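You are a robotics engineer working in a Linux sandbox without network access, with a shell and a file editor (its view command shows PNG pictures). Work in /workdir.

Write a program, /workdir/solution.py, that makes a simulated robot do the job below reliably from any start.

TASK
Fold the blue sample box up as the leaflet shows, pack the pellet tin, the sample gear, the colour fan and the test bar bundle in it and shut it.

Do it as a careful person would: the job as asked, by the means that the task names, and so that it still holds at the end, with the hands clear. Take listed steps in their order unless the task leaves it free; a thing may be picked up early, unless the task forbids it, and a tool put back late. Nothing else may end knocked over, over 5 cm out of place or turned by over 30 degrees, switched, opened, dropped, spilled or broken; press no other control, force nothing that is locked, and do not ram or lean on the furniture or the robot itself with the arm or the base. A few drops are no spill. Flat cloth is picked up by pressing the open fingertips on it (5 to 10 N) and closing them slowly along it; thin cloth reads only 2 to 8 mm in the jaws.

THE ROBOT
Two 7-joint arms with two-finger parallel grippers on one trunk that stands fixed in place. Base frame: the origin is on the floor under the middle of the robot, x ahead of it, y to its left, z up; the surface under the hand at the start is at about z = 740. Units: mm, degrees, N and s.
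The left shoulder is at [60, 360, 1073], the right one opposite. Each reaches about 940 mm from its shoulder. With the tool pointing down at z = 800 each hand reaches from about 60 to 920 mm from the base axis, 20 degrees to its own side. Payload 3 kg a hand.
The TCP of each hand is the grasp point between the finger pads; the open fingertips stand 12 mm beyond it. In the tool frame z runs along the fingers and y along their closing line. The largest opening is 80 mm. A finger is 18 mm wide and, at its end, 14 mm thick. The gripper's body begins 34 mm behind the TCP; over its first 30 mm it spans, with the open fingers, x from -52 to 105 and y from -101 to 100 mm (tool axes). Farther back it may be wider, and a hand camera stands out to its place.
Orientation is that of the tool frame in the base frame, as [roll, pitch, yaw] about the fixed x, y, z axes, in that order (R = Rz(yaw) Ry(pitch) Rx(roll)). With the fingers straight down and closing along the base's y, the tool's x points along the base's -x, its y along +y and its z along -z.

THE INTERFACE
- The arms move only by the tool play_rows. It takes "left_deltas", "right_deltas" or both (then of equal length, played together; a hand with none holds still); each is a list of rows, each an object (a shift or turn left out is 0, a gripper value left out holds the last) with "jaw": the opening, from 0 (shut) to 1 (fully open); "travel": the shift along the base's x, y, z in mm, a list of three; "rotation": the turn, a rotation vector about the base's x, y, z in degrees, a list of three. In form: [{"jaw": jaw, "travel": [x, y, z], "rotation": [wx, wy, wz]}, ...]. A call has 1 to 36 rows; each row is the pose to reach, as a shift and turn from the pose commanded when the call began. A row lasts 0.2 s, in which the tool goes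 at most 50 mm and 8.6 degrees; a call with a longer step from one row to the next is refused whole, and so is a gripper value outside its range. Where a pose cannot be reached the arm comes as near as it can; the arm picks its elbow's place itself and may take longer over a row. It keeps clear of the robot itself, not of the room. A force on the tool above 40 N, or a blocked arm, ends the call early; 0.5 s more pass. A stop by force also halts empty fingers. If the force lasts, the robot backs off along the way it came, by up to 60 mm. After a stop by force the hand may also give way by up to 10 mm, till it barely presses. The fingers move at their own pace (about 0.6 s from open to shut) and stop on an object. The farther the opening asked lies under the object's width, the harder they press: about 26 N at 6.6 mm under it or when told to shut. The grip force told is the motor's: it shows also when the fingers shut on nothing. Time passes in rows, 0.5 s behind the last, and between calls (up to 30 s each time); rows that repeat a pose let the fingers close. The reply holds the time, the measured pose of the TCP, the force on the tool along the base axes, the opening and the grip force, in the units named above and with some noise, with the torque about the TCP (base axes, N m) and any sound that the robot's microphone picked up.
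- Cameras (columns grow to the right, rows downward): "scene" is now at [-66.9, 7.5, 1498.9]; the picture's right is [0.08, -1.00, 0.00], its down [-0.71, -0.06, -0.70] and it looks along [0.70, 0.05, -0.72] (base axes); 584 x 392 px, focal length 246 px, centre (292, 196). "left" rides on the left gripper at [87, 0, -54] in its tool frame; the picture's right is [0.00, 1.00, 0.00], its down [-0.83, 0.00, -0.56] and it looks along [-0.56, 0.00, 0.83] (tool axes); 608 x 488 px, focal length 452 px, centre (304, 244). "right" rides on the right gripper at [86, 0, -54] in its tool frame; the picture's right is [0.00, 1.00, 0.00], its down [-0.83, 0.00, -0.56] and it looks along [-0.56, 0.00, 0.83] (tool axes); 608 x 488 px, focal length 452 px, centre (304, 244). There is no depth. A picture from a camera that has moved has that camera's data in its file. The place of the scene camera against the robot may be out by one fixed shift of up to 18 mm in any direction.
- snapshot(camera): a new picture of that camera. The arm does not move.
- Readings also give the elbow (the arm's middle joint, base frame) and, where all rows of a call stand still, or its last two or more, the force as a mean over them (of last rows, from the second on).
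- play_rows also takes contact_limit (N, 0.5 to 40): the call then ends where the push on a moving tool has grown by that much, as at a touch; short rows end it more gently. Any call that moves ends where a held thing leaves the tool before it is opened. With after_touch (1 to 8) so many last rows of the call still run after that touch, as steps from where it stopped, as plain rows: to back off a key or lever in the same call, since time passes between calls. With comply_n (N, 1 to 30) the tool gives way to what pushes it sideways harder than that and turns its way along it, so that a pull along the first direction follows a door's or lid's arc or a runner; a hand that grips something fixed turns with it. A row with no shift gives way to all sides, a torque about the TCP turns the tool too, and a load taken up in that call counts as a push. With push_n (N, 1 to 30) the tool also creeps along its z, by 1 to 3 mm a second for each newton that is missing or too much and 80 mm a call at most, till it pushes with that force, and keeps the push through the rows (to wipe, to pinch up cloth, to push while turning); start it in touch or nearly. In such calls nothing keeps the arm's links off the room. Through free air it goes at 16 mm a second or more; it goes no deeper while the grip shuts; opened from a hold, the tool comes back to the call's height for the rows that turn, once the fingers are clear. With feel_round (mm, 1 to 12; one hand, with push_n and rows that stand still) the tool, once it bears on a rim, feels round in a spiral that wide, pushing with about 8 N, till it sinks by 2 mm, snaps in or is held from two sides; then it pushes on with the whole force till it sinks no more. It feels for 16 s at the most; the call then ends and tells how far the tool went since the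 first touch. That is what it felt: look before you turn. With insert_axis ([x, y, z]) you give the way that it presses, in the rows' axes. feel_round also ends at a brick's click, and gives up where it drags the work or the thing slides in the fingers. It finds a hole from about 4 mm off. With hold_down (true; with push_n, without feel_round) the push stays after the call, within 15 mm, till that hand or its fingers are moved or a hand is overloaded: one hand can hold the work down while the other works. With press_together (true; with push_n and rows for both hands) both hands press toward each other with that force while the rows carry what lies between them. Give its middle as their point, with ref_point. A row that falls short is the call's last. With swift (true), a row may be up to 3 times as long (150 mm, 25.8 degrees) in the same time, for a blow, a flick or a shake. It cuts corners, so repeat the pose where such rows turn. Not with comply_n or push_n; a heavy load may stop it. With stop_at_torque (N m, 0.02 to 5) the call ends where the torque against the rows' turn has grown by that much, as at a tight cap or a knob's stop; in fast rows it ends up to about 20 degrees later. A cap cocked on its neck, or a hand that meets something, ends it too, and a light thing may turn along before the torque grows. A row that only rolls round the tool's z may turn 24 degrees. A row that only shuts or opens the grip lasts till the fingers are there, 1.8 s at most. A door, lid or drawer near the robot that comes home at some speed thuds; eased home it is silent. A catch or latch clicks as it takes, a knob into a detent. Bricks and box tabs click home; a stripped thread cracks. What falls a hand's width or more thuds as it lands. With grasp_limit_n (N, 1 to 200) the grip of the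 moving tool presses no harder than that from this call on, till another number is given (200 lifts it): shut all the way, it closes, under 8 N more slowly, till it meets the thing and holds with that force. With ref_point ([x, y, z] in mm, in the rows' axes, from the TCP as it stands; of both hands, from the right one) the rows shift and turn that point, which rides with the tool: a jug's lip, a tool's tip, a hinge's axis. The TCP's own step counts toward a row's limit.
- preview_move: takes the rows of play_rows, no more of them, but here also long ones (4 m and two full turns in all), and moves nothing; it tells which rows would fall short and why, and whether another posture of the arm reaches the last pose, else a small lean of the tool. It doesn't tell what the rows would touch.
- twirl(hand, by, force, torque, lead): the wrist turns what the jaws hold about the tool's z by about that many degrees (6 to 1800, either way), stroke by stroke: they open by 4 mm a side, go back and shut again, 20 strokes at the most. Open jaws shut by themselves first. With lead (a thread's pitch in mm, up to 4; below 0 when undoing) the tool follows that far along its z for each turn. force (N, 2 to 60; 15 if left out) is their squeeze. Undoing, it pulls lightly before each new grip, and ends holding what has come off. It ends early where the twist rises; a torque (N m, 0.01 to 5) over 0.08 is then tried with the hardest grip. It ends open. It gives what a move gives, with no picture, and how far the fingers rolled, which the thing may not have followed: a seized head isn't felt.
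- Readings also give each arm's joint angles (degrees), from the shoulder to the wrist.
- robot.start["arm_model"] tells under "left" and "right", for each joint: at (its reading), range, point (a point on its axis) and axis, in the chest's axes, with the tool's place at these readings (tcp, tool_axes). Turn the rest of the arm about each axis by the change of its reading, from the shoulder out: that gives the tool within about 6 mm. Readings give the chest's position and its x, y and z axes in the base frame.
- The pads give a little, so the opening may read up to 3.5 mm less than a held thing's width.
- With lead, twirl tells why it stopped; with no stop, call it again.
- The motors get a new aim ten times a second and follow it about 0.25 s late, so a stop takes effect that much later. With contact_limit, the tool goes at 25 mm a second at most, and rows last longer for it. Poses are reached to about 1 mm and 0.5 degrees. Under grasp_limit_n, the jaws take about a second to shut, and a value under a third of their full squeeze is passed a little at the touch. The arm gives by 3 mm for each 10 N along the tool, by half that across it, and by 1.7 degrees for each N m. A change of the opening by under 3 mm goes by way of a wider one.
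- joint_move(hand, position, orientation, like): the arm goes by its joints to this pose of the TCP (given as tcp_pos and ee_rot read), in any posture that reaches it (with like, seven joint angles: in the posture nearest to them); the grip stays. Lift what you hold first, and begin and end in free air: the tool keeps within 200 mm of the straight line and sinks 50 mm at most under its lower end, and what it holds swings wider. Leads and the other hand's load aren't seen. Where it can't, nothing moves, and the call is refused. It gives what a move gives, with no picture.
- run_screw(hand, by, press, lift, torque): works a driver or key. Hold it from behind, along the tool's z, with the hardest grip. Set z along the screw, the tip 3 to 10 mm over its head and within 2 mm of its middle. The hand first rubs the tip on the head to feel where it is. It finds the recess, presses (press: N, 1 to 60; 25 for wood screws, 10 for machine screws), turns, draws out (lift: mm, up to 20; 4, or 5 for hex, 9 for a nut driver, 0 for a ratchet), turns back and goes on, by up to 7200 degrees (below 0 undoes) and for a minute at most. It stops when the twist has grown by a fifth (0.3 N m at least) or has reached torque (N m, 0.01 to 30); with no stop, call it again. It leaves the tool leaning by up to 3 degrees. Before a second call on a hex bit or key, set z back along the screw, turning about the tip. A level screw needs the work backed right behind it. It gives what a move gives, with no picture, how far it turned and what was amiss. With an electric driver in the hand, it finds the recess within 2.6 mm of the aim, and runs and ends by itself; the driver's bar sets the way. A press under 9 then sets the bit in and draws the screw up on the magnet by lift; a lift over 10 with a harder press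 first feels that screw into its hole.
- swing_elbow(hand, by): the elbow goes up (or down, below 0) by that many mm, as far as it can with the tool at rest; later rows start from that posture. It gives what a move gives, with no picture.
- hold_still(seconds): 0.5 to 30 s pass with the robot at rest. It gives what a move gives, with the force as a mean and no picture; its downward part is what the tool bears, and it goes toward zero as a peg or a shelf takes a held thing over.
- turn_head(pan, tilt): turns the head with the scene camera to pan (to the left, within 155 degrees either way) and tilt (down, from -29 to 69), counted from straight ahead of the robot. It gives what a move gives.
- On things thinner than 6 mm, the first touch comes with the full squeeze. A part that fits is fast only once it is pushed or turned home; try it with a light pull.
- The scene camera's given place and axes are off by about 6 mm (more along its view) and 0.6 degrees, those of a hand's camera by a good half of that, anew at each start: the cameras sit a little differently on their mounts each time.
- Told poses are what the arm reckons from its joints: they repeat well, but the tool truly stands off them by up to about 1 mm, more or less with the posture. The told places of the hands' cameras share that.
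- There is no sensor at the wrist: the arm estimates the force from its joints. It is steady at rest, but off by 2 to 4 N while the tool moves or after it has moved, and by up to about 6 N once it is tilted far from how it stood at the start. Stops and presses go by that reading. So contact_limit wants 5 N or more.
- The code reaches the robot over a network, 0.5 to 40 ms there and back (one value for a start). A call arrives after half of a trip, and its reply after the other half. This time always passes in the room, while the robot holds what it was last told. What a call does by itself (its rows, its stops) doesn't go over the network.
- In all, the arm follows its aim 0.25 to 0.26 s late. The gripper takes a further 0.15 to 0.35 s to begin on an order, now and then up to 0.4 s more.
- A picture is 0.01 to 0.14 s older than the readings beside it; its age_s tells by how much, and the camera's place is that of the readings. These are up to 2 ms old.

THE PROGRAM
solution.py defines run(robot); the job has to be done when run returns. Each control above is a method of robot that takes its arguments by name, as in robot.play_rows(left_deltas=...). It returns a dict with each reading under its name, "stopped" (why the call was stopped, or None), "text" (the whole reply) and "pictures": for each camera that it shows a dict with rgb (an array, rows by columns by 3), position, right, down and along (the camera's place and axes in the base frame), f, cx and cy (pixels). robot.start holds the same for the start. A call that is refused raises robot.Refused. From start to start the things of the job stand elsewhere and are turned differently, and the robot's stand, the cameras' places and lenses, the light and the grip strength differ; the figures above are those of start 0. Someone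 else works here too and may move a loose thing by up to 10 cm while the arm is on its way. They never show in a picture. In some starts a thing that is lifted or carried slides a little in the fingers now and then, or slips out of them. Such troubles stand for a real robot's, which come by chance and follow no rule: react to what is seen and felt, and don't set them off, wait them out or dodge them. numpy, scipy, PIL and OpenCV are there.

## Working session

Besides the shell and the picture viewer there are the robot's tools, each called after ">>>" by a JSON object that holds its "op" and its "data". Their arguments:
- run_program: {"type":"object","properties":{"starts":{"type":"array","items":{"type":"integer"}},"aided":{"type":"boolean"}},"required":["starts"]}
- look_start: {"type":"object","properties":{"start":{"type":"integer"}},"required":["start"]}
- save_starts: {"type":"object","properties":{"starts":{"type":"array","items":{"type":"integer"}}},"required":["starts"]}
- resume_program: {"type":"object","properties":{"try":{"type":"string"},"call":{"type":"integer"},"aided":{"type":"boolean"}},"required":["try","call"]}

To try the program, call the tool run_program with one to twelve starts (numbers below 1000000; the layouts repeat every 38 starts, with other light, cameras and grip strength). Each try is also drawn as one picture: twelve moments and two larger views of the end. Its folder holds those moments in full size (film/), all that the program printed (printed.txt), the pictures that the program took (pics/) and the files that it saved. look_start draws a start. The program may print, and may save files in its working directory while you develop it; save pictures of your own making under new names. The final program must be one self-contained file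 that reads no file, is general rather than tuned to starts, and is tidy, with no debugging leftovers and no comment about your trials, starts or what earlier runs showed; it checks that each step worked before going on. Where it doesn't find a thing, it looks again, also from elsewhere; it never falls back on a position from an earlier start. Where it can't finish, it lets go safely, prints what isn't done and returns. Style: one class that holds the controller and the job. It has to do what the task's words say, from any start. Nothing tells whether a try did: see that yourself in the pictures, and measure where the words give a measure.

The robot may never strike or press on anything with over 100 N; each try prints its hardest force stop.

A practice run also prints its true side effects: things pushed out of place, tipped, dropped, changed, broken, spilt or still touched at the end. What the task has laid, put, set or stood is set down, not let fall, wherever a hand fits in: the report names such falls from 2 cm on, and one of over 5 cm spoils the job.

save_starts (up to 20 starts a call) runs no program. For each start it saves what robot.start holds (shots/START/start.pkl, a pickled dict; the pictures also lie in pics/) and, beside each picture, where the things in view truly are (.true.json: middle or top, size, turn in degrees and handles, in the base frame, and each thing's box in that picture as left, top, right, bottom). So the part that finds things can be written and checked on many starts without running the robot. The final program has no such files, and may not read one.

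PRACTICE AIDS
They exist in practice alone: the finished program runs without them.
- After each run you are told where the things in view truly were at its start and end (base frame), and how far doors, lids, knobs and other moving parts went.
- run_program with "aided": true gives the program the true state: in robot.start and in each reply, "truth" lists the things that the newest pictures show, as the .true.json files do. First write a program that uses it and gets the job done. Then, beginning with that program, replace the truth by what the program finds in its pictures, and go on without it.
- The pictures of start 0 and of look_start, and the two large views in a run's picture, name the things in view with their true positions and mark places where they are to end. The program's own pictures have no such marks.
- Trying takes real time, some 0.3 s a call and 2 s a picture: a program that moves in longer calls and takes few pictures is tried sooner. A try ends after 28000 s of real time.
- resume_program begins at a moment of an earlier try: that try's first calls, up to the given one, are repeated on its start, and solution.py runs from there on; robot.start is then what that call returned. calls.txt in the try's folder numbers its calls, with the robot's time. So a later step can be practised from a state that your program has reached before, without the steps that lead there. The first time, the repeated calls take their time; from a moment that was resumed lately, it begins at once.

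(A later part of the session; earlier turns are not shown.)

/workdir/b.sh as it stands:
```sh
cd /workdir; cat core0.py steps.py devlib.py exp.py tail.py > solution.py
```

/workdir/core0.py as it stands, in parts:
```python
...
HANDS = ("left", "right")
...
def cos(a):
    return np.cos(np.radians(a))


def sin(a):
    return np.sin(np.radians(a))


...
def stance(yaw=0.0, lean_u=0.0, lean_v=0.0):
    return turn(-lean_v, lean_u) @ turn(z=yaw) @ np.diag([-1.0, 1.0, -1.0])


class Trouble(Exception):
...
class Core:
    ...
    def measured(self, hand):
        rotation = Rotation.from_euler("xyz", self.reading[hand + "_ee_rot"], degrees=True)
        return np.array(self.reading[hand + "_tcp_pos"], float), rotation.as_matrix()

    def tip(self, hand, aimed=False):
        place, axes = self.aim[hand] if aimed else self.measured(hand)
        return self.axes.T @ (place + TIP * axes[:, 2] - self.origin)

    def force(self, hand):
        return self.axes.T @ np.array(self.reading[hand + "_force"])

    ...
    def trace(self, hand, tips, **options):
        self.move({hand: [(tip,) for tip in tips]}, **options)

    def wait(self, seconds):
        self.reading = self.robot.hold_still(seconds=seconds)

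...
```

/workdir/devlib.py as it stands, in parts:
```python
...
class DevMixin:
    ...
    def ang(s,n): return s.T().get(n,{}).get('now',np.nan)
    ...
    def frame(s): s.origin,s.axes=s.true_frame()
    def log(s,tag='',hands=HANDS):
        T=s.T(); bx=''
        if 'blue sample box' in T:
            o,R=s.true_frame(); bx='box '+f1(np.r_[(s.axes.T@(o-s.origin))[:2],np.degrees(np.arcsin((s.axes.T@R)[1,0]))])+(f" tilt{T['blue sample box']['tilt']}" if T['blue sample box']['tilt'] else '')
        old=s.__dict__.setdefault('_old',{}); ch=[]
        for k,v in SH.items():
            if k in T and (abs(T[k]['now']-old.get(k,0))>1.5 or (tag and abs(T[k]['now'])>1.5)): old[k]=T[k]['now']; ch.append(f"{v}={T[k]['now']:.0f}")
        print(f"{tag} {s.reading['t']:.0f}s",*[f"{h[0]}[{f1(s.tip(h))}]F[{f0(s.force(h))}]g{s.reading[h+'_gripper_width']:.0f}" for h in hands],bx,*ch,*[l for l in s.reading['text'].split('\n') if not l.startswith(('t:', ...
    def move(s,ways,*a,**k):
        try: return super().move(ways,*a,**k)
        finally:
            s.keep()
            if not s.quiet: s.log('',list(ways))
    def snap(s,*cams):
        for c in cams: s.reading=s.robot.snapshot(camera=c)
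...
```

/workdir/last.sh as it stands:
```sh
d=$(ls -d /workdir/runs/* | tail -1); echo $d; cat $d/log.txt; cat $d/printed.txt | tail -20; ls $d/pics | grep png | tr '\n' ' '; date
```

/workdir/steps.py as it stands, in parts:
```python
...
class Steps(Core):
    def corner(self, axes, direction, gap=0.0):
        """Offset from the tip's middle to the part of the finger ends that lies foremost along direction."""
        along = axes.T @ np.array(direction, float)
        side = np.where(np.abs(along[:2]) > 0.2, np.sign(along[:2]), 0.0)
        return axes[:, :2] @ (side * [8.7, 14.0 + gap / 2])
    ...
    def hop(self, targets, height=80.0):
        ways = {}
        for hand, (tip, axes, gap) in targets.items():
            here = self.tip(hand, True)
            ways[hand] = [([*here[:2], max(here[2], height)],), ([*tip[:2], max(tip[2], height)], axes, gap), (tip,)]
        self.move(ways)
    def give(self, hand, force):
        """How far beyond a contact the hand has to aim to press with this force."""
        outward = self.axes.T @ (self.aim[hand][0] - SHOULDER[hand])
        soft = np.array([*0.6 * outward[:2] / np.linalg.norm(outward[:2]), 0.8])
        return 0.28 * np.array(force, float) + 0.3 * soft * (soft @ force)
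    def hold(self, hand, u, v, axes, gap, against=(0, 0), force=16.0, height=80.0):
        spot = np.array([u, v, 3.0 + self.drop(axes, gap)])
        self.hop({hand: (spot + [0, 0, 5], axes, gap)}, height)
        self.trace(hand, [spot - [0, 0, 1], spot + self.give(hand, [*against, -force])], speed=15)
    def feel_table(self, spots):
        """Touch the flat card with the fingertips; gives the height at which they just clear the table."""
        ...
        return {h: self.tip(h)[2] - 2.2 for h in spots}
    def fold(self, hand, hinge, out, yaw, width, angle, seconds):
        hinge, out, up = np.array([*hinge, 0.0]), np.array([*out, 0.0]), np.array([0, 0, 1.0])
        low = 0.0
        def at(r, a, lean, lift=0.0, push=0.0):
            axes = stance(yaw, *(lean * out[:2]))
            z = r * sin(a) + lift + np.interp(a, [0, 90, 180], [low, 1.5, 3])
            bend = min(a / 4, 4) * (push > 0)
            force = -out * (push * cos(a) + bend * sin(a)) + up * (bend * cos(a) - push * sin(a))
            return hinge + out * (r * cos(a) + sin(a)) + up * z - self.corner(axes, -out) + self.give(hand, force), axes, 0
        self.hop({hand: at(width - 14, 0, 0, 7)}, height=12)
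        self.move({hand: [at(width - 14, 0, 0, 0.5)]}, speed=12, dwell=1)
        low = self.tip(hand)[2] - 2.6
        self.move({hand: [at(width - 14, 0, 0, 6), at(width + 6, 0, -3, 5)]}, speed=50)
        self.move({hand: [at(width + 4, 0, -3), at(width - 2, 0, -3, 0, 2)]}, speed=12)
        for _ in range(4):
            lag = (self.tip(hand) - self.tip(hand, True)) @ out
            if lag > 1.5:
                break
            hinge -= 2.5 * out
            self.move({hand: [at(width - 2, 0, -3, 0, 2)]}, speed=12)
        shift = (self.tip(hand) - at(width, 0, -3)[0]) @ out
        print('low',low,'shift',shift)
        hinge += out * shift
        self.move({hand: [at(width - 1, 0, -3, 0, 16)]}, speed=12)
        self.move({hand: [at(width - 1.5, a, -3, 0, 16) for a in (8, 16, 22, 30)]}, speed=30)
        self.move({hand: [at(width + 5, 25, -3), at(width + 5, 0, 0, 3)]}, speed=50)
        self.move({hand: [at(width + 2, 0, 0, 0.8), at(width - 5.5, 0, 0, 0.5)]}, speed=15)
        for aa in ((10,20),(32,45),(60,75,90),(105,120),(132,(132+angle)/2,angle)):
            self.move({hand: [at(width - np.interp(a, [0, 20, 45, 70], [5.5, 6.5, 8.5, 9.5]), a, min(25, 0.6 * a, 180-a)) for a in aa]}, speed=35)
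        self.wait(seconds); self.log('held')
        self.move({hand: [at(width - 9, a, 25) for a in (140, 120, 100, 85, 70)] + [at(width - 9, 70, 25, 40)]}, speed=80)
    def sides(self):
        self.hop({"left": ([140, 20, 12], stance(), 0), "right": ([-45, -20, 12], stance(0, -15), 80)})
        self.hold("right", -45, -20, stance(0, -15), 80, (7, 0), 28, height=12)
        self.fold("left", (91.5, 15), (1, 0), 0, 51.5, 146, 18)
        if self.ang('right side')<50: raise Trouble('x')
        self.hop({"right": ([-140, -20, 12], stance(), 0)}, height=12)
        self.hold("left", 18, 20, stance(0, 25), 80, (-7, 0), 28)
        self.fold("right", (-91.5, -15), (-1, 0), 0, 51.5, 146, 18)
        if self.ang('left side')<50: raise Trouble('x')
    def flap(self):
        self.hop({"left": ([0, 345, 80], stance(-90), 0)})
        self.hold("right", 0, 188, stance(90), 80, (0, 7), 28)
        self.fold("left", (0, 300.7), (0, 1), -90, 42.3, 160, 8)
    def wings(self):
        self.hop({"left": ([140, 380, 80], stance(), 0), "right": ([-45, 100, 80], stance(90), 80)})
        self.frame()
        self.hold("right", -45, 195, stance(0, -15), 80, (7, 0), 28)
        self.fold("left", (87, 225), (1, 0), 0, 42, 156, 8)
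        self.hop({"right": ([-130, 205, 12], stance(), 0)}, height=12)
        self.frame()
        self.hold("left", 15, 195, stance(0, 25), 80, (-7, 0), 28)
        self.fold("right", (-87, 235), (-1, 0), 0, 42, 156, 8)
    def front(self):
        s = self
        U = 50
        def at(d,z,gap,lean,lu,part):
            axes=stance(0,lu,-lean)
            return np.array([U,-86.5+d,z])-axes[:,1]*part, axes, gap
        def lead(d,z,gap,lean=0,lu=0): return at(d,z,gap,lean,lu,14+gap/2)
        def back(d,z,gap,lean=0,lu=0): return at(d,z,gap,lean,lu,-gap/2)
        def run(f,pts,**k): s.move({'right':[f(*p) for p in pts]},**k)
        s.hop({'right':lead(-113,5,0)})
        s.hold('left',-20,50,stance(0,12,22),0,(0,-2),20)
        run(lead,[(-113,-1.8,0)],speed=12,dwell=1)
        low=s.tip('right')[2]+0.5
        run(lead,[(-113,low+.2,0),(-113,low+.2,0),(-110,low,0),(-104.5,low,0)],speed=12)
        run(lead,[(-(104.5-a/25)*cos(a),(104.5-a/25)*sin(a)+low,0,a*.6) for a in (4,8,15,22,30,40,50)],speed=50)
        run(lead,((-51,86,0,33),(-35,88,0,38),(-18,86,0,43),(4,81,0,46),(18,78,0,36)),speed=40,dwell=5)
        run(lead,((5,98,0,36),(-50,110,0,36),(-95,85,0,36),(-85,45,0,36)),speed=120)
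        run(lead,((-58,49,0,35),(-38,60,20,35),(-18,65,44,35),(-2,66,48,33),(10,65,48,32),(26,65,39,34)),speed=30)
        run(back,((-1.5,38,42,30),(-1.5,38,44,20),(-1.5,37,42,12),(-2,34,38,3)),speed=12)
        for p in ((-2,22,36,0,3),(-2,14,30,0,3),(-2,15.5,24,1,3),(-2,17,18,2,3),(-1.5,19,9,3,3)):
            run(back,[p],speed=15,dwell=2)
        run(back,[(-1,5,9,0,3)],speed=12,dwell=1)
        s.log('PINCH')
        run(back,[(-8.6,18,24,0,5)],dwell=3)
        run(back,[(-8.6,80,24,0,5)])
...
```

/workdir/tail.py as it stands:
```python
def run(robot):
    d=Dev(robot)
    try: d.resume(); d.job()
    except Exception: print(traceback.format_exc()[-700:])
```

>>> {"op": "resume_program", "data": {"try": "033_start12", "call": 93, "aided": true}}

```text
start 12: the program ran to its end; ended at 267 s after 36 calls; force stops 0; side effects: sb box lid is still touched; picture: runs/034_start12/film.png
truly, at the start (base frame, mm): blue sample box middle [558.0, 20.0, 741.0], turned 7.0 degrees; pellet tin middle [603.0, -330.0, 749.0], turned -19.0 degrees; blue sample box inside top [558.0, 22.0, 743.0], turned 7.0 degrees; sample gear middle [857.0, -206.0, 748.0], turned -154.0 degrees; colour fan middle [733.0, 462.0, 748.0], turned 65.0 degrees; test bar bundle middle [495.0, 426.0, 748.0], turned -66.0 degrees; blue sample box left lid wing middle [425.0, 228.0, 741.0], turned to 0.0 degrees (shut 90.0, open 0.0); blue sample box left front ear middle [456.0, -105.0, 741.0], turned to -0.0 degrees (shut 90.0, open 0.0); blue sample box inner wall middle [579.0, -148.0, 741.0], turned to -0.0 degrees (shut 90.0, open 0.0); blue sample box lid middle [532.0, 238.0, 741.0], turned to 0.0 degrees (shut 90.0, open 0.0); blue sample box lid flap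 middle [520.0, 340.0, 741.0], turned to 0.0 degrees (shut 90.0, open 0.0); blue sample box wall top middle [575.0, -120.0, 741.0], turned to -0.0 degrees (shut 90.0, open 0.0); blue sample box front wall middle [572.0, -91.0, 741.0], turned to -0.0 degrees (shut 90.0, open 0.0); blue sample box left back ear middle [429.0, 117.0, 741.0], turned to 0.0 degrees (shut 90.0, open 0.0); blue sample box back wall middle [545.0, 132.0, 741.0], turned to -0.0 degrees (shut 90.0, open 0.0); blue sample box right lid wing middle [637.0, 254.0, 741.0], turned to 0.0 degrees (shut 90.0, open 0.0)
truly, at the end (base frame, mm): blue sample box middle [555.0, 23.0, 742.0], turned 8.0 degrees; blue sample box inside top [554.0, 25.0, 743.0], turned 8.0 degrees; colour fan middle [733.0, 462.0, 748.0], turned 65.0 degrees; test bar bundle middle [495.0, 426.0, 748.0], turned -66.0 degrees; blue sample box lid middle [523.0, 240.0, 741.0], turned to 0.2 degrees (shut 90.0, open 0.0); blue sample box left lid wing middle [436.0, 231.0, 761.0], turned to 88.6 degrees (shut 90.0, open 0.0); blue sample box right lid wing middle [611.0, 256.0, 761.0], turned to 83.6 degrees (shut 90.0, open 0.0); blue sample box back wall middle [539.0, 134.0, 741.0], turned to -0.2 degrees (shut 90.0, open 0.0); blue sample box lid flap middle [512.0, 319.0, 763.0], turned to 93.7 degrees (shut 90.0, open 0.0); blue sample box right back ear middle [605.0, 119.0, 768.0], turned to 80.7 degrees (shut 90.0, open 0.0); blue sample box left back ear middle [479.0, 101.0, 768.0], turned to 80.6 degrees (shut 90.0, open 0.0); blue sample box right side middle [646.0, 37.0, 767.0], turned to 88.8 degrees (shut 90.0, open 0.0); blue sample box left side middle [464.0, 10.0, 767.0], turned to 88.9 degrees (shut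 90.0, open 0.0); blue sample box inner wall middle [566.0, -55.0, 768.0], turned to 96.2 degrees (shut 90.0, open 0.0); leaflet middle [912.0, 139.0, 873.0], turned -93.0 degrees
truly, parts that move: blue sample box left lid wing turns from 90 (shut) to 0 (open) degrees: 0 at the start, -0.2 to 149.6 on the way, 88.6 at the end; blue sample box left front ear turns from 90 (shut) to 0 (open) degrees: -0 at the start, -0 to -0 on the way, -0 at the end; blue sample box inner wall turns from 90 (shut) to 0 (open) degrees: -0 at the start, -0 to 96.2 on the way, 96.2 at the end; blue sample box lid turns from 90 (shut) to 0 (open) degrees: 0 at the start, -0.1 to 0.2 on the way, 0.2 at the end; blue sample box lid flap turns from 90 (shut) to 0 (open) degrees: 0 at the start, -0.1 to 157.8 on the way, 93.7 at the end; blue sample box wall top turns from 90 (shut) to 0 (open) degrees: -0 at the start, -0 to 83 on the way, 82.9 at the end; blue sample box front wall turns from 90 (shut) to 0 (open) degrees: -0 at the start, -0 to 89.5 on the way, 89.5 at the end; blue sample box left back ear turns from 90 (shut) to 0 (open) degrees: 0 at the start, 0 to 80.6 on the way, 80.6 at the end
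```

```bash
cd /workdir && ./last.sh
```

```text
/workdir/runs/034_start12
state from /workdir/runs/033_start12/state.pkl 196.1
 200s l[140.3,379.8,80.1]F[-1,0,1]g0 r[-44.5,99.9,80.8]F[2,1,0]g80 box -0.4,-0.8,0.0 LS=89 RS=89 LBE=81 FW=90 WT=83 IW=96 FL=94
 203s r[-44.2,195.3,11.5]F[2,0,1]g80 box 0.0,0.0,-0.0
 205s r[-44.2,195.2,5.0]F[-2,-1,20]g80 box 0.1,0.7,-0.0
 207s l[124.0,225.1,6.7]F[-1,-0,1]g0 box 0.1,0.7,-0.0
 209s l[124.1,225.1,3.0]F[-4,-0,6]g0 box 0.1,0.7,-0.0
 210s l[143.7,224.7,5.5]F[-2,-1,0]g0 box 0.1,0.7,-0.1
 211s l[138.6,224.6,1.9]F[7,-1,0]g0 box 0.0,0.7,0.0
low 0.4000182770405667 shift 0.8752235013010932
 212s l[137.3,225.7,1.5]F[12,1,1]g0 box -0.1,0.8,0.3
 214s l[131.6,227.0,20.3]F[15,1,1]g0 box -0.3,1.8,0.5
 215s l[143.1,224.8,3.7]F[-1,-1,1]g0 box -0.3,1.8,0.5
 217s l[135.5,224.9,1.8]F[5,-1,-0]g0 box -0.3,1.8,0.5
 218s l[131.7,225.2,11.1]F[4,1,-2]g0 box -0.3,1.9,0.6
 219s l[122.4,225.5,22.5]F[7,2,-0]g0 box 0.2,1.8,0.8
 220s l[98.6,225.0,31.1]F[5,-1,1]g0 box 0.2,1.8,0.7
 222s l[81.7,224.8,28.5]F[4,-1,3]g0 box 0.2,1.8,0.7
!!handgap 14
 223s l[67.4,224.8,14.7]F[-0,-1,4]g0 box 0.2,1.8,0.7
held 231s l[67.5,224.8,14.8]F[-0,-0,4]g0 r[-46.4,196.3,4.9]F[-6,-2,21]g80 box 0.2,1.8,0.7 LS=89 RS=89 LBE=81 FW=90 WT=83 IW=96 FL=94
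 234s l[107.1,224.6,68.4]F[-1,-1,-0]g0 box 0.2,1.8,0.7
 236s r[-129.7,205.3,12.4]F[1,-0,1]g0 box 0.1,0.9,0.7
 237s l[14.4,194.9,11.9]F[-0,-1,2]g80 box 0.0,0.1,-0.1
!!handgap 13
 239s l[15.2,195.0,6.2]F[1,1,38]g80 box 0.0,0.1,-0.1
!!handgap 10
 240s r[-123.8,234.5,7.7]F[0,0,-0]g0 box 0.0,0.1,-0.1
!!handgap 10
 242s r[-123.5,235.2,3.0]F[1,-0,4]g0 box 0.0,0.1,-0.1
 243s r[-143.4,234.7,6.8]F[2,1,1]g0 box 0.0,0.1,-0.1
 245s r[-139.3,235.4,1.4]F[-8,-1,1]g0 box 0.0,0.1,-0.1
low 0.40007310810656227 shift 1.6350809888918434
!!handgap 15
 246s r[-139.1,235.6,1.3]F[-13,-4,3]g0 box 0.0,0.1,-0.1
!!handgap 11
 247s r[-135.0,236.1,19.5]F[-12,0,0]g0 box -0.4,0.2,-0.2 LW=23
 248s r[-144.6,234.8,4.2]F[1,0,1]g0 box -0.4,0.2,-0.2 LW=5
 250s r[-138.6,235.3,1.4]F[-10,-1,2]g0 box -0.4,0.2,-0.2
 251s r[-135.8,235.6,9.9]F[-10,-0,-0]g0 box -0.2,0.1,-0.3 LW=18
 252s r[-124.3,236.3,22.0]F[-5,2,-0]g0 box -0.1,0.1,-0.4 LW=44
 254s r[-99.9,236.0,31.4]F[-5,1,1]g0 box -0.1,0.1,-0.4 LW=83
!!handgap 0
 255s r[-82.8,236.2,29.0]F[-4,0,4]g0 box -0.1,0.1,-0.4 LW=113
!!handgap 0
 256s r[-67.2,235.7,16.1]F[-1,1,5]g0 box -0.1,0.1,-0.4 LW=149
held 265s l[16.3,194.9,6.3]F[1,0,34]g80 r[-67.1,235.6,15.7]F[0,0,5]g0 box -0.1,0.1,-0.4 LS=89 RS=89 LBE=81 FW=90 WT=83 IW=96 FL=94 LW=150
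!!handgap 0
 267s r[-108.9,235.2,69.3]F[2,0,-1]g0 box -0.1,0.1,-0.4 LW=89
WINGS 267s l[16.3,194.9,6.3]F[2,-0,35]g80 r[-108.9,235.2,69.3]F[2,0,-1]g0 box -0.1,0.1,-0.4 LS=89 RS=89 LBE=81 FW=90 WT=83 IW=96 FL=94 LW=89
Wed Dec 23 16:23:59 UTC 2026ls: cannot access '/workdir/runs/034_start12/pics': No such file or directory
```

```bash
cd /workdir && python3 - <<'E'
s=open('steps.py').read()
s=s.replace('''        self.trace(hand, [spot - [0, 0, 1], spot + self.give(hand, [*against, -force])], speed=15)
''','''        self.trace(hand, [spot - [0, 0, 1], spot + self.give(hand, [0, 0, -0.6 * force])], speed=15, dwell=2)
        spot[2] = self.tip(hand)[2]
        softness = np.clip((spot - self.tip(hand, True))[2] / self.give(hand, [0, 0, max(self.force(hand)[2], 1)])[2], 0.6, 1.5)
        self.trace(hand, [spot + softness * self.give(hand, [*against, -force])], speed=15)
''').replace("force=16.0, height=80.0):\n        spot = np.array([u, v, 3.0 +","force=16.0, height=80.0, level=3.0):\n        spot = np.array([u, v, level +")
s=s.replace("def fold(self, hand, hinge, out, yaw, width, angle, seconds):","def fold(self, hand, hinge, out, yaw, width, angle, seconds, aside=0):")
s=s.replace("at(width - 14,","at(width - 11,")
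s=s.replace('''        self.move({hand: [at(width + 5, 25, -3), at(width + 5, 0, 0, 3)]}, speed=50)
''','''        clear = at(width + 5, 25, -3)
        hinge[1] += aside
        self.move({hand: [clear, at(width + 5, 0, 0, 3)]}, speed=60)
''')
s=s.replace("for aa in ((10,20),(32,45),(60,75,90),(105,120),(132,(132+angle)/2,angle)):","for aa in ((10,20,32,45,60,75,90,105,120,132,(132+angle)/2,angle),):")
a=s.index("    def sides("); b=s.index("    def front(")
s=s[:a]+'''    def sides(self):
        self.hop({"left": ([143, 10, 12], stance(), 0), "right": ([-45, -10, 12], stance(0, -15), 80)})
        self.hold("right", -45, -10, stance(0, -15), 80, (7, 0), 27, height=12)
        self.fold("left", (91.5, 0), (1, 0), 0, 51.5, 146, 18, 42)
        if self.ang('right side')<50: raise Trouble('x')
        self.hop({"right": ([-150, 0, 12], stance(), 0)}, height=12)
        self.hold("left", 18, 10, stance(0, 25), 80, (-7, 0), 27)
        self.fold("right", (-91.5, 0), (-1, 0), 0, 51.5, 146, 18, -42)
        if self.ang('left side')<50: raise Trouble('x')
    def flap(self):
        self.hop({"left": ([15, 400, 80], stance(), 0), "right": ([-110, 60, 80], stance(), 80)})
        self.hop({"left": ([0, 345, 80], stance(-90), 0), "right": ([0, 150, 80], stance(90), 80)})
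        self.frame()
        self.hold("right", 0, 188, stance(90), 80, (0, 7), 25)
        self.fold("left", (0, 300.7), (0, 1), -90, 42.3, 166, 8)
    def wings(self):
        self.hop({"left": ([140, 300, 80], stance(), 0), "right": ([-45, -60, 80], stance(), 80)})
        self.frame()
        self.hold("right", -45, 195, stance(0, -15), 80, (7, 0), 27)
        self.fold("left", (87, 210), (1, 0), 0, 42, 165, 8, 38)
        self.hop({"right": ([-140, 235, 12], stance(), 0)}, height=12)
        self.frame()
        self.hold("left", 15, 250, stance(0, 25), 80, (-7, 0), 27)
        self.fold("right", (-87, 240), (-1, 0), 0, 42, 165, 8, -40)
    def back(self, far=215.7):
        s=self
        def at(v,z,lean):
            axes=stance(-90,0,lean)
            return np.array([0,86.5+v,z])-self.corner(axes,[0,-1,0]),axes,0
        def arc(r,e,lean): return at(r*cos(e),r*sin(e)+2,lean)
        def run(pts,**k): s.move({'left':list(pts)},**k)
        s.hop({'right':([0,-83,80],stance(90,0,-10),80)})
        s.hold('right',0,-83,stance(90,0,-10),80,(0,2),22,level=53)
        s.hop({'left':at(far+8,8,5)})
        run([at(far+4,4,5),at(far-3,4,5)],speed=15)
        for e in (10,20,30,40,50,60): run([arc(far-3-(x/22)**2,x,5+x/2) for x in (e-5,e)],speed=80)
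        run([arc(far+20,60,35),arc(far+40,30,30),arc(far+25,10,30)],speed=150)
        s.snap('left','right')
'''+s[b:]
open('steps.py','w').write(s)
E
cat > exp.py <<'E'
class Dev(DevMixin,Steps):
    def job(s):
        s.move({'left':[(s.tip('left')+[0,0,80],)]},dwell=1)
        for h in HANDS: s.aim[h]=s.measured(h)
        s.move({'left':[([0,230,250],stance(0,25))]}); s.snap('left')
        s.frame(); s.quiet=True
        s.wings(); s.log('WINGS')
        s.flap(); s.log('FLAP'); s.quiet=False
        s.frame(); s.back()
E
./b.sh
```

```text
(no output)
```

>>> {"op": "resume_program", "data": {"try": "032_start12", "call": 74, "aided": true}}

```text
start 12: the program ran to its end; ended at 286 s after 64 calls; force stops 0; side effects: sb box roll is still touched; picture: runs/035_start12/film.png
truly, at the start (base frame, mm): blue sample box middle [558.0, 20.0, 741.0], turned 7.0 degrees; pellet tin middle [603.0, -330.0, 749.0], turned -19.0 degrees; blue sample box inside top [558.0, 22.0, 743.0], turned 7.0 degrees; sample gear middle [857.0, -206.0, 748.0], turned -154.0 degrees; colour fan middle [733.0, 462.0, 748.0], turned 65.0 degrees; test bar bundle middle [495.0, 426.0, 748.0], turned -66.0 degrees; blue sample box left lid wing middle [425.0, 228.0, 741.0], turned to 0.0 degrees (shut 90.0, open 0.0); blue sample box left front ear middle [456.0, -105.0, 741.0], turned to -0.0 degrees (shut 90.0, open 0.0); blue sample box inner wall middle [579.0, -148.0, 741.0], turned to -0.0 degrees (shut 90.0, open 0.0); blue sample box lid middle [532.0, 238.0, 741.0], turned to 0.0 degrees (shut 90.0, open 0.0); blue sample box lid flap middle [520.0, 340.0, 741.0], turned to 0.0 degrees (shut 90.0, open 0.0); blue sample box wall top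 middle [575.0, -120.0, 741.0], turned to -0.0 degrees (shut 90.0, open 0.0); blue sample box front wall middle [572.0, -91.0, 741.0], turned to -0.0 degrees (shut 90.0, open 0.0); blue sample box left back ear middle [429.0, 117.0, 741.0], turned to 0.0 degrees (shut 90.0, open 0.0); blue sample box back wall middle [545.0, 132.0, 741.0], turned to -0.0 degrees (shut 90.0, open 0.0); blue sample box right lid wing middle [637.0, 254.0, 741.0], turned to 0.0 degrees (shut 90.0, open 0.0)
truly, at the end (base frame, mm): blue sample box middle [559.0, 23.0, 742.0], turned 9.0 degrees; pellet tin middle [603.0, -330.0, 749.0], turned -19.0 degrees; blue sample box inside top [559.0, 25.0, 743.0], turned 9.0 degrees; colour fan middle [733.0, 462.0, 748.0], turned 65.0 degrees; test bar bundle middle [495.0, 426.0, 748.0], turned -66.0 degrees; blue sample box wall top middle [573.0, -59.0, 793.0], turned to 83.2 degrees (shut 90.0, open 0.0); blue sample box inner wall middle [572.0, -55.0, 768.0], turned to 95.9 degrees (shut 90.0, open 0.0); blue sample box front wall middle [573.0, -63.0, 767.0], turned to 89.5 degrees (shut 90.0, open 0.0); blue sample box lid flap middle [511.0, 317.0, 762.0], turned to 97.9 degrees (shut 90.0, open 0.0); blue sample box lid middle [523.0, 240.0, 742.0], turned to 0.1 degrees (shut 90.0, open 0.0); blue sample box right side middle [650.0, 38.0, 767.0], turned to 88.9 degrees (shut 90.0, open 0.0); blue sample box left side middle [468.0, 8.0, 767.0], turned to 88.9 degrees (shut 90.0, open 0.0); blue sample box right lid wing middle [607.0, 257.0, 761.0], turned to 94.9 degrees (shut 90.0, open 0.0); blue sample box left lid wing middle [438.0, 229.0, 761.0], turned to 93.1 degrees (shut 90.0, open 0.0); blue sample box right back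 ear middle [608.0, 120.0, 768.0], turned to 80.7 degrees (shut 90.0, open 0.0); blue sample box left back ear middle [482.0, 100.0, 768.0], turned to 80.5 degrees (shut 90.0, open 0.0)
truly, parts that move: blue sample box left lid wing turns from 90 (shut) to 0 (open) degrees: 0 at the start, -0.7 to 157.2 on the way, 93.1 at the end; blue sample box left front ear turns from 90 (shut) to 0 (open) degrees: -0 at the start, -0 to -0 on the way, -0 at the end; blue sample box inner wall turns from 90 (shut) to 0 (open) degrees: -0 at the start, -0 to 96.2 on the way, 95.9 at the end; blue sample box lid turns from 90 (shut) to 0 (open) degrees: 0 at the start, -0.1 to 11.9 on the way, 0.1 at the end; blue sample box lid flap turns from 90 (shut) to 0 (open) degrees: 0 at the start, -0.1 to 164.3 on the way, 97.9 at the end; blue sample box wall top turns from 90 (shut) to 0 (open) degrees: -0 at the start, -0 to 83.2 on the way, 83.2 at the end; blue sample box front wall turns from 90 (shut) to 0 (open) degrees: -0 at the start, -0 to 89.6 on the way, 89.5 at the end; blue sample box left back ear turns from 90 (shut) to 0 (open) degrees: 0 at the start, 0 to 80.6 on the way, 80.5 at the end
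```

```bash
cd /workdir && ./last.sh
```

```text
/workdir/runs/035_start12
state from /workdir/runs/032_start12/state.pkl 158.2
!!handgap 0
 160s l[-19.8,50.5,84.4]F[-1,-1,0]g0 box -1.4,0.5,-0.5 LS=89 RS=89 LBE=81 FW=90 WT=83 IW=96
!!handgap 2
 162s l[0.7,229.8,250.1]F[0,-1,0]g0 box -1.4,0.5,-0.5
low 0.30003655405325835 shift 0.8865007495217299
!!handgap 14
held 194s l[65.9,247.7,11.0]F[1,-1,3]g0 r[-45.8,196.2,5.1]F[-6,-1,30]g80 box 0.5,1.7,0.6 LS=89 RS=89 LBE=81 RBE=81 WT=83 IW=96 RW=160
!!handgap 15
!!handgap 15
low 0.4000365540532811 shift 1.951949361101157
!!handgap 13
!!handgap 0
held 226s l[16.0,250.7,6.3]F[3,0,26]g80 r[-66.4,200.7,11.9]F[-1,-0,5]g0 box 4.7,0.3,0.3 LS=89 RS=89 LBE=81 RBE=81 WT=83 IW=96 LW=157 RW=109
!!handgap 12
WINGS 228s l[16.0,250.7,6.3]F[3,0,26]g80 r[-109.0,199.8,69.3]F[2,1,-1]g0 box 4.7,0.3,0.3 LS=89 RS=89 LBE=81 RBE=81 WT=83 IW=96 LW=93 RW=109
low 0.5000913850357391 shift 0.5578047208873613
!!handgap 8
held 262s l[-0.3,278.9,9.7]F[-1,0,4]g0 r[0.2,187.7,3.1]F[-2,-5,26]g80 box -0.1,-0.1,0.1 LS=89 RS=89 LBE=81 RBE=81 WT=83 IW=96 FL=164 LW=93 RW=95
FLAP 265s l[-0.1,321.9,68.5]F[-3,-1,-2]g0 r[0.3,187.8,3.2]F[-3,-6,26]g80 box -0.0,-0.1,0.0 LS=89 RS=89 LBE=80 RBE=81 WT=83 IW=96 FL=98 LW=93 RW=95
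 268s r[-0.2,-83.7,80.2]F[-0,-0,1]g80 box -0.2,-0.0,0.1
 269s r[-0.3,-83.4,59.9]F[-0,-1,0]g80 box -0.2,-0.0,0.1
 271s r[-0.1,-83.9,55.0]F[-3,-2,13]g80 box -0.2,-0.0,0.1
 272s r[-0.1,-83.9,55.0]F[1,-1,21]g80 box -0.2,-0.0,0.1
 273s l[-0.1,319.2,6.9]F[-1,-0,1]g0 box -0.2,-0.0,0.1
 275s l[0.1,310.0,3.0]F[-2,6,-0]g0 box -0.2,-0.0,0.1
 276s l[-0.1,306.1,37.3]F[-1,5,-1]g0 box -0.3,-0.9,0.1 LID=6
 278s l[-0.2,295.6,72.4]F[-1,2,-1]g0 box -0.2,-0.9,0.0 LID=12
 279s l[-0.2,277.6,104.3]F[-3,0,0]g0 box -0.1,-0.9,-0.0 LID=0
 280s l[0.3,255.0,133.2]F[-1,1,1]g0 box -0.1,-0.9,-0.0
 282s l[-0.1,228.1,156.0]F[-2,-1,0]g0 box -0.1,-0.9,-0.0
 283s l[-0.4,196.3,174.6]F[-1,1,1]g0 box -0.1,-0.9,-0.0
 286s l[0.1,331.2,38.9]F[-2,0,2]g0 box -0.1,-0.9,-0.0
104_left.png 174_left.png 175_right.png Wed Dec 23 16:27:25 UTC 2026
```

```bash
cd /workdir && python3 - <<'E'
s=open('steps.py').read()
a=s.index("        run([at(far+4,4,5)"); b=s.index("    def front(")
s=s[:a]+'''        run([at(far+4,3,3),at(far-5,3,3)],speed=15)
        for e in (14,28,42): run([arc(far-5-(x/18)**2,x,3+x/3) for x in (e-7,e)],speed=80)
        run([arc(far+20,42,22),arc(far+35,20,22),at(far+12,10,22)],speed=150)
        run([at(far-8,10,22)],speed=30)
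        run([at(far-16,33,28),at(far-28,57,32)],speed=60)
        for r,e in ((far-25,34),(far-26,50),(180,62),(150,75),(120,88),(100,98)):
            run([arc(r,e,40)],speed=60)
        for a,L in ((30,52),(42,56),(50,60),(58,64),(66,70),(72,76),(78,82),(84,88),(90,94),(93,100)):
            run([at(-L*sin(a)+1.5*cos(a),52.7+L*cos(a)+1.5*sin(a),max(0,55-a))],speed=30)
        s.wait(10); s.log('SHUT')
        run([at(-100,120,0)],speed=30); s.wait(3); s.log('FREE')
'''+s[b:]
s=s.replace('''        s.hop({'right':([0,-83,80],stance(90,0,-10),80)})
        s.hold('right',0,-83,stance(90,0,-10),80,(0,2),22,level=53)
''','''        if s.tip('right')[1]>0: s.hold('right',0,-83,stance(90,0,-10),80,(0,2),22,level=53)
''')
open('steps.py','w').write(s)
E
cat > exp.py <<'E'
class Dev(DevMixin,Steps):
    def job(s):
        s.hop({'left':([0,200,250],stance(-90,0,-10),0)}); s.snap('left')
        s.hold('right',0,-84,stance(90,0,-30),80,(0,2),22,level=51)
        s.back()
E
./b.sh; tail -3 runs/035_start12/calls.txt
```

```text
136 285.6 s play_rows
137 285.6 s snapshot
138 285.6 s snapshot
```

>>> {"op": "resume_program", "data": {"try": "035_start12", "call": 138, "aided": true}}

```text
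start 12: the program ran to its end; ended at 325 s after 28 calls; force stops 1, the hardest at 43 N; side effects: sb box roll is still touched; sb box lid is still touched; picture: runs/036_start12/film.png
truly, at the start (base frame, mm): blue sample box middle [558.0, 20.0, 741.0], turned 7.0 degrees; pellet tin middle [603.0, -330.0, 749.0], turned -19.0 degrees; blue sample box inside top [558.0, 22.0, 743.0], turned 7.0 degrees; sample gear middle [857.0, -206.0, 748.0], turned -154.0 degrees; colour fan middle [733.0, 462.0, 748.0], turned 65.0 degrees; test bar bundle middle [495.0, 426.0, 748.0], turned -66.0 degrees; blue sample box left lid wing middle [425.0, 228.0, 741.0], turned to 0.0 degrees (shut 90.0, open 0.0); blue sample box left front ear middle [456.0, -105.0, 741.0], turned to -0.0 degrees (shut 90.0, open 0.0); blue sample box inner wall middle [579.0, -148.0, 741.0], turned to -0.0 degrees (shut 90.0, open 0.0); blue sample box lid middle [532.0, 238.0, 741.0], turned to 0.0 degrees (shut 90.0, open 0.0); blue sample box lid flap middle [520.0, 340.0, 741.0], turned to 0.0 degrees (shut 90.0, open 0.0); blue sample box wall top middle [575.0, -120.0, 741.0], turned to -0.0 degrees (shut 90.0, open 0.0); blue sample box front wall middle [572.0, -91.0, 741.0], turned to -0.0 degrees (shut 90.0, open 0.0); blue sample box left back ear middle [429.0, 117.0, 741.0], turned to 0.0 degrees (shut 90.0, open 0.0); blue sample box back wall middle [545.0, 132.0, 741.0], turned to -0.0 degrees (shut 90.0, open 0.0); blue sample box right lid wing middle [637.0, 254.0, 741.0], turned to 0.0 degrees (shut 90.0, open 0.0)
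truly, at the end (base frame, mm): blue sample box middle [561.0, 18.0, 741.0], turned 9.0 degrees; pellet tin middle [603.0, -330.0, 749.0], turned -19.0 degrees; colour fan middle [733.0, 462.0, 748.0], turned 65.0 degrees; test bar bundle middle [495.0, 426.0, 748.0], turned -66.0 degrees; blue sample box wall top middle [573.0, -64.0, 793.0], turned to 80.1 degrees (shut 90.0, open 0.0); blue sample box front wall middle [574.0, -67.0, 767.0], turned to 89.6 degrees (shut 90.0, open 0.0); blue sample box inner wall middle [573.0, -60.0, 769.0], turned to 98.9 degrees (shut 90.0, open 0.0); blue sample box lid middle [553.0, 65.0, 795.0], turned to 125.4 degrees (shut 90.0, open 0.0); blue sample box lid flap middle [566.0, -15.0, 796.0], turned to 97.4 degrees (shut 90.0, open 0.0); blue sample box right front ear middle [636.0, -54.0, 768.0], turned to 89.9 degrees (shut 90.0, open 0.0); blue sample box left front ear middle [511.0, -74.0, 768.0], turned to 89.9 degrees (shut 90.0, open 0.0); blue sample box right lid wing middle [632.0, 69.0, 779.0], turned to 117.0 degrees (shut 90.0, open 0.0); blue sample box left lid wing middle [477.0, 45.0, 779.0], turned to 116.8 degrees (shut 90.0, open 0.0); blue sample box right side middle [652.0, 32.0, 767.0], turned to 88.5 degrees (shut 90.0, open 0.0); blue sample box right back ear middle [639.0, 86.0, 767.0], turned to 172.0 degrees (shut 90.0, open 0.0); blue sample box left side middle [470.0, 4.0, 767.0], turned to 88.5 degrees (shut 90.0, open 0.0)
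truly, parts that move: blue sample box left lid wing turns from 90 (shut) to 0 (open) degrees: 0 at the start, -0.7 to 157.2 on the way, 116.8 at the end; blue sample box left front ear turns from 90 (shut) to 0 (open) degrees: -0 at the start, -0 to 90.8 on the way, 89.9 at the end; blue sample box inner wall turns from 90 (shut) to 0 (open) degrees: -0 at the start, -0 to 98.9 on the way, 98.9 at the end; blue sample box lid turns from 90 (shut) to 0 (open) degrees: 0 at the start, -0.1 to 126.3 on the way, 125.4 at the end; blue sample box lid flap turns from 90 (shut) to 0 (open) degrees: 0 at the start, -0.1 to 164.3 on the way, 97.4 at the end; blue sample box wall top turns from 90 (shut) to 0 (open) degrees: -0 at the start, -0 to 83.3 on the way, 80.1 at the end; blue sample box front wall turns from 90 (shut) to 0 (open) degrees: -0 at the start, -0 to 90.5 on the way, 89.6 at the end; blue sample box left back ear turns from 90 (shut) to 0 (open) degrees: 0 at the start, 0 to 80.6 on the way, 80.5 at the end
```

```bash
cd /workdir && ./last.sh
```

```text
/workdir/runs/036_start12
state from /workdir/runs/035_start12/state.pkl 285.6
 288s l[0.0,200.1,249.6]F[-1,-0,-0]g0 box -0.1,-0.9,-0.0 LS=89 RS=89 LBE=80 RBE=81 FW=90 WT=83 IW=96 FL=98 LW=93
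 290s r[-0.6,-84.3,61.1]F[-1,-2,2]g80 box -1.4,-1.0,-0.1 LFE=90 RFE=90 RW=95
 292s r[-0.4,-84.7,55.5]F[-2,-1,17]g80 box -1.4,-1.0,-0.1
 292s r[-0.4,-84.7,55.5]F[-1,-2,21]g80 box -1.4,-1.0,-0.1 tilt1
 295s l[-0.3,319.0,6.6]F[-1,0,1]g0 box -1.4,-0.9,-0.2 tilt1
 296s l[0.0,309.1,2.2]F[-1,7,0]g0 box -1.4,-1.7,-0.1
 298s l[0.3,301.6,50.8]F[-2,6,1]g0 box -1.4,-1.9,-0.1 LID=10
 299s l[0.1,281.1,97.8]F[-3,4,0]g0 box -1.5,-2.7,-0.1 LID=21
 301s l[-0.7,247.3,136.7]F[-3,1,-0]g0 box -1.5,-1.8,-0.2 LID=7
 303s l[-0.5,322.1,6.6]F[-3,-3,2]g0 box -1.5,-1.8,-0.2
 304s l[0.1,303.1,6.3]F[-1,5,2]g0 box -1.4,-1.8,-0.1
 307s l[0.4,282.0,52.3]F[-1,0,1]g0 box -1.5,-2.7,-0.1 LID=21
 308s l[0.4,251.8,102.5]F[-1,2,1]g0 box -1.4,-2.7,-0.2 tilt1 LID=30
 310s l[0.6,214.5,141.5]F[-1,0,1]g0 box -1.4,-2.7,-0.2 tilt2 LID=37
 311s l[1.0,177.2,154.6]F[-2,2,1]g0 box -1.3,-1.9,-0.2 tilt2 LID=51
 312s l[0.9,132.2,140.9]F[-2,1,1]g0 box -1.3,-1.9,-0.2 LID=72
 314s l[1.4,98.5,117.6]F[-2,3,6]g0 box -1.4,-1.9,-0.2 RBE=126 BW=21 LID=92 LW=97 RW=98
 315s l[0.9,79.7,95.2]F[-3,1,3]g0 box -1.4,-1.9,-0.1 RBE=148 BW=12 LID=114 LW=107 RW=108
 316s l[0.7,70.0,95.4]F[-1,3,1]g0 box -1.4,-1.9,-0.1 RBE=156 BW=17
 318s l[0.3,58.6,93.2]F[-2,1,1]g0 box -1.4,-1.9,-0.1 RBE=161 LID=120 LW=105 RW=106
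 319s l[0.8,50.1,91.4]F[-2,2,2]g0 box -1.4,-1.9,-0.1 RBE=164 LID=125
 320s l[-0.4,42.0,88.1]F[-2,4,1]g0 box -1.3,-1.9,-0.2 RBE=167 BW=20
 321s l[0.1,32.7,82.2]F[-1,3,0]g0 box -1.4,-1.9,-0.1 RBE=170 BW=26
 322s l[-0.0,23.8,77.6]F[-2,2,0]g0 box -1.5,-1.9,-0.1 RBE=172 BW=31
 323s l[0.3,17.1,72.3]F[-2,4,5]g0 box -1.3,-1.9,-0.3 LW=110 RW=110
 324s l[1.1,11.9,68.1]F[-6,15,16]g0 box -0.7,-3.0,-0.5 LW=118 RW=118
 325s l[4.2,8.2,68.8]F[1,0,4]g14 box 0.5,-6.2,-0.5 WT=80 IW=99 stopped in row 2 (left hand): the force on the tool passed its limit at 43 N (the readings are from after the stop); the commanded pose is now the measured one
ne 210, in run
    def run(pts,**k): s.move({'left':list(pts)},**k)
                      ~~~~~~^^^^^^^^^^^^^^^^^^^^^^^^
  File "solution.py", line 317, in move
    try: return super().move(ways,*a,**k)
                ~~~~~~~~~~~~^^^^^^^^^^^^^
  File "solution.py", line 75, in move
    self.play(rows, **options)
    ~~~~~~~~~^^^^^^^^^^^^^^^^^
  File "solution.py", line 292, in play
    return super().play(rows,**k)
           ~~~~~~~~~~~~^^^^^^^^^^
  File "solution.py", line 92, in play
    raise Trouble(stopped)
<run_path>.Trouble: stopped in row 2 (left hand): the force on the tool passed its limit at 43 N (the readings are from after the stop); the commanded pose is now the measured one

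176_right.png 178_left.png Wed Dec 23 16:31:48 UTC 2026
```

```bash
cd /workdir
python3 - <<'E'
s=open('steps.py').read()
a=s.index("    def back("); b=s.index("    def front(")
s=s[:a]+'''    def lid_at(self,v,z,lean):
        axes=stance(-90,0,lean)
        return np.array([0,86.5+v,z])-self.corner(axes,[0,-1,0]),axes,0
    def back(self, far=214.2):
        s=self
        at=s.lid_at
        def arc(r,e,lean): return at(r*cos(e),r*sin(e)+2,lean)
        def run(pts,**k): s.move({'left':list(pts)},**k)
        def grip(e,gap,pull=0.0,up=22):
            axes=stance(0,0,-4-e/2)
            return np.array([0,86.5+(far+pull)*cos(e),1.5+(far+pull)*sin(e)])-up*axes[:,2],axes,gap
        s.hold('right',0,-83,stance(90,0,-25),80,(0,2),22,level=51.5)
        s.hop({'left':grip(0,36)})
        run([grip(0,0)],dwell=3)
        for e in (16,32,50): run([grip(x,0,2.5) for x in (e-8,e)],speed=80)
        s.wait(3)
        run([grip(x,0,1) for x in (42,34,26)],speed=80)
        run([grip(26,50)],dwell=3)
        run([grip(26,50,0,80)]); s.log('BROKEN')
        run([arc(far+60,35,20),arc(far+40,20,30),arc(far+15,14,32)],speed=150)
        run([arc(far-14,16,35)],speed=40)
        for r,e in ((far-20,30),(192,50),(192,70),(194,88),(195,100)):
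            run([arc(r,e-8,40),arc(r,e,40)],speed=80)
        s.wait(8)
        run([arc(195,e,40) for e in (85,70,55,42)]+[arc(260,42,30)],speed=150); s.log('BACK')
    def shut(self):
        s=self
        at=s.lid_at
        def arc(r,e,lean): return at(r*cos(e),r*sin(e)+2,lean)
        def run(pts,**k): s.move({'left':list(pts)},**k)
        run([arc(200,42,45),arc(185,55,45),arc(165,70,45),arc(150,85,40),arc(145,95,35)],speed=80)
        for a,L in ((20,96),(35,99),(50,102),(58,104),(66,106),(72,108),(78,110),(84,112),(90,114),(93,115)):
            run([at(-L*sin(a)+1.5*cos(a),52.7+L*cos(a)+1.5*sin(a)+max(0,17.4*sin(a-75)),max(15,55-a))],speed=30)
        s.wait(10); s.log('SHUT')
        run([at(-115,120,15)],speed=30); s.wait(3); s.log('FREE')
'''+s[b:]
open('steps.py','w').write(s)
E
cat > exp.py <<'E'
class Dev(DevMixin,Steps):
    def job(s):
        s.hop({'right':([0,-83,80],stance(90,0,-25),80)})
        s.hop({'left':([0,200,250],stance(-90,0,0),0)}); s.snap('left','scene')
        s.frame()
        s.back(); s.shut()
E
./b.sh; grep -n " 26[0-9]\.[0-9] s" runs/035_start12/calls.txt
```

```text
122:122 262.4 s hold_still
123:123 264.7 s play_rows
124:124 267.6 s play_rows
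125:125 268.9 s play_rows
```

>>> {"op": "resume_program", "data": {"try": "035_start12", "call": 123, "aided": true}}

```text
start 12: the program ran to its end; ended at 349 s after 39 calls; force stops 0; side effects: sb box roll is still touched; picture: runs/037_start12/film.png
truly, at the start (base frame, mm): blue sample box middle [558.0, 20.0, 741.0], turned 7.0 degrees; pellet tin middle [603.0, -330.0, 749.0], turned -19.0 degrees; blue sample box inside top [558.0, 22.0, 743.0], turned 7.0 degrees; sample gear middle [857.0, -206.0, 748.0], turned -154.0 degrees; colour fan middle [733.0, 462.0, 748.0], turned 65.0 degrees; test bar bundle middle [495.0, 426.0, 748.0], turned -66.0 degrees; blue sample box left lid wing middle [425.0, 228.0, 741.0], turned to 0.0 degrees (shut 90.0, open 0.0); blue sample box left front ear middle [456.0, -105.0, 741.0], turned to -0.0 degrees (shut 90.0, open 0.0); blue sample box inner wall middle [579.0, -148.0, 741.0], turned to -0.0 degrees (shut 90.0, open 0.0); blue sample box lid middle [532.0, 238.0, 741.0], turned to 0.0 degrees (shut 90.0, open 0.0); blue sample box lid flap middle [520.0, 340.0, 741.0], turned to 0.0 degrees (shut 90.0, open 0.0); blue sample box wall top middle [575.0, -120.0, 741.0], turned to -0.0 degrees (shut 90.0, open 0.0); blue sample box front wall middle [572.0, -91.0, 741.0], turned to -0.0 degrees (shut 90.0, open 0.0); blue sample box left back ear middle [429.0, 117.0, 741.0], turned to 0.0 degrees (shut 90.0, open 0.0); blue sample box back wall middle [545.0, 132.0, 741.0], turned to -0.0 degrees (shut 90.0, open 0.0); blue sample box right lid wing middle [637.0, 254.0, 741.0], turned to 0.0 degrees (shut 90.0, open 0.0)
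truly, at the end (base frame, mm): blue sample box middle [559.0, 24.0, 741.0], turned 9.0 degrees; pellet tin middle [603.0, -330.0, 749.0], turned -19.0 degrees; blue sample box inside top [559.0, 26.0, 743.0], turned 9.0 degrees; sample gear middle [857.0, -206.0, 748.0], turned -154.0 degrees; colour fan middle [733.0, 462.0, 748.0], turned 65.0 degrees; test bar bundle middle [495.0, 426.0, 748.0], turned -66.0 degrees; blue sample box wall top middle [573.0, -58.0, 793.0], turned to 82.9 degrees (shut 90.0, open 0.0); blue sample box front wall middle [573.0, -62.0, 767.0], turned to 89.5 degrees (shut 90.0, open 0.0); blue sample box inner wall middle [572.0, -55.0, 768.0], turned to 96.2 degrees (shut 90.0, open 0.0); blue sample box left front ear middle [511.0, -69.0, 768.0], turned to 89.6 degrees (shut 90.0, open 0.0); blue sample box right front ear middle [634.0, -48.0, 768.0], turned to 89.6 degrees (shut 90.0, open 0.0); blue sample box left side middle [468.0, 9.0, 767.0], turned to 88.9 degrees (shut 90.0, open 0.0); blue sample box right side middle [650.0, 39.0, 767.0], turned to 88.9 degrees (shut 90.0, open 0.0); blue sample box right back ear middle [608.0, 121.0, 768.0], turned to 80.8 degrees (shut 90.0, open 0.0); blue sample box left back ear middle [482.0, 100.0, 768.0], turned to 80.8 degrees (shut 90.0, open 0.0); blue sample box back wall middle [541.0, 135.0, 744.0], turned to 5.6 degrees (shut 90.0, open 0.0)
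truly, parts that move: blue sample box left lid wing turns from 90 (shut) to 0 (open) degrees: 0 at the start, -0.7 to 157.2 on the way, 93.1 at the end; blue sample box left front ear turns from 90 (shut) to 0 (open) degrees: -0 at the start, -0 to 90.6 on the way, 89.6 at the end; blue sample box inner wall turns from 90 (shut) to 0 (open) degrees: -0 at the start, -0 to 96.2 on the way, 96.2 at the end; blue sample box lid turns from 90 (shut) to 0 (open) degrees: 0 at the start, -0.2 to 28.9 on the way, 10.6 at the end; blue sample box lid flap turns from 90 (shut) to 0 (open) degrees: 0 at the start, -0.1 to 164.3 on the way, 98.1 at the end; blue sample box wall top turns from 90 (shut) to 0 (open) degrees: -0 at the start, -0 to 83 on the way, 82.9 at the end; blue sample box front wall turns from 90 (shut) to 0 (open) degrees: -0 at the start, -0 to 90.4 on the way, 89.5 at the end; blue sample box left back ear turns from 90 (shut) to 0 (open) degrees: 0 at the start, 0 to 80.8 on the way, 80.8 at the end
```

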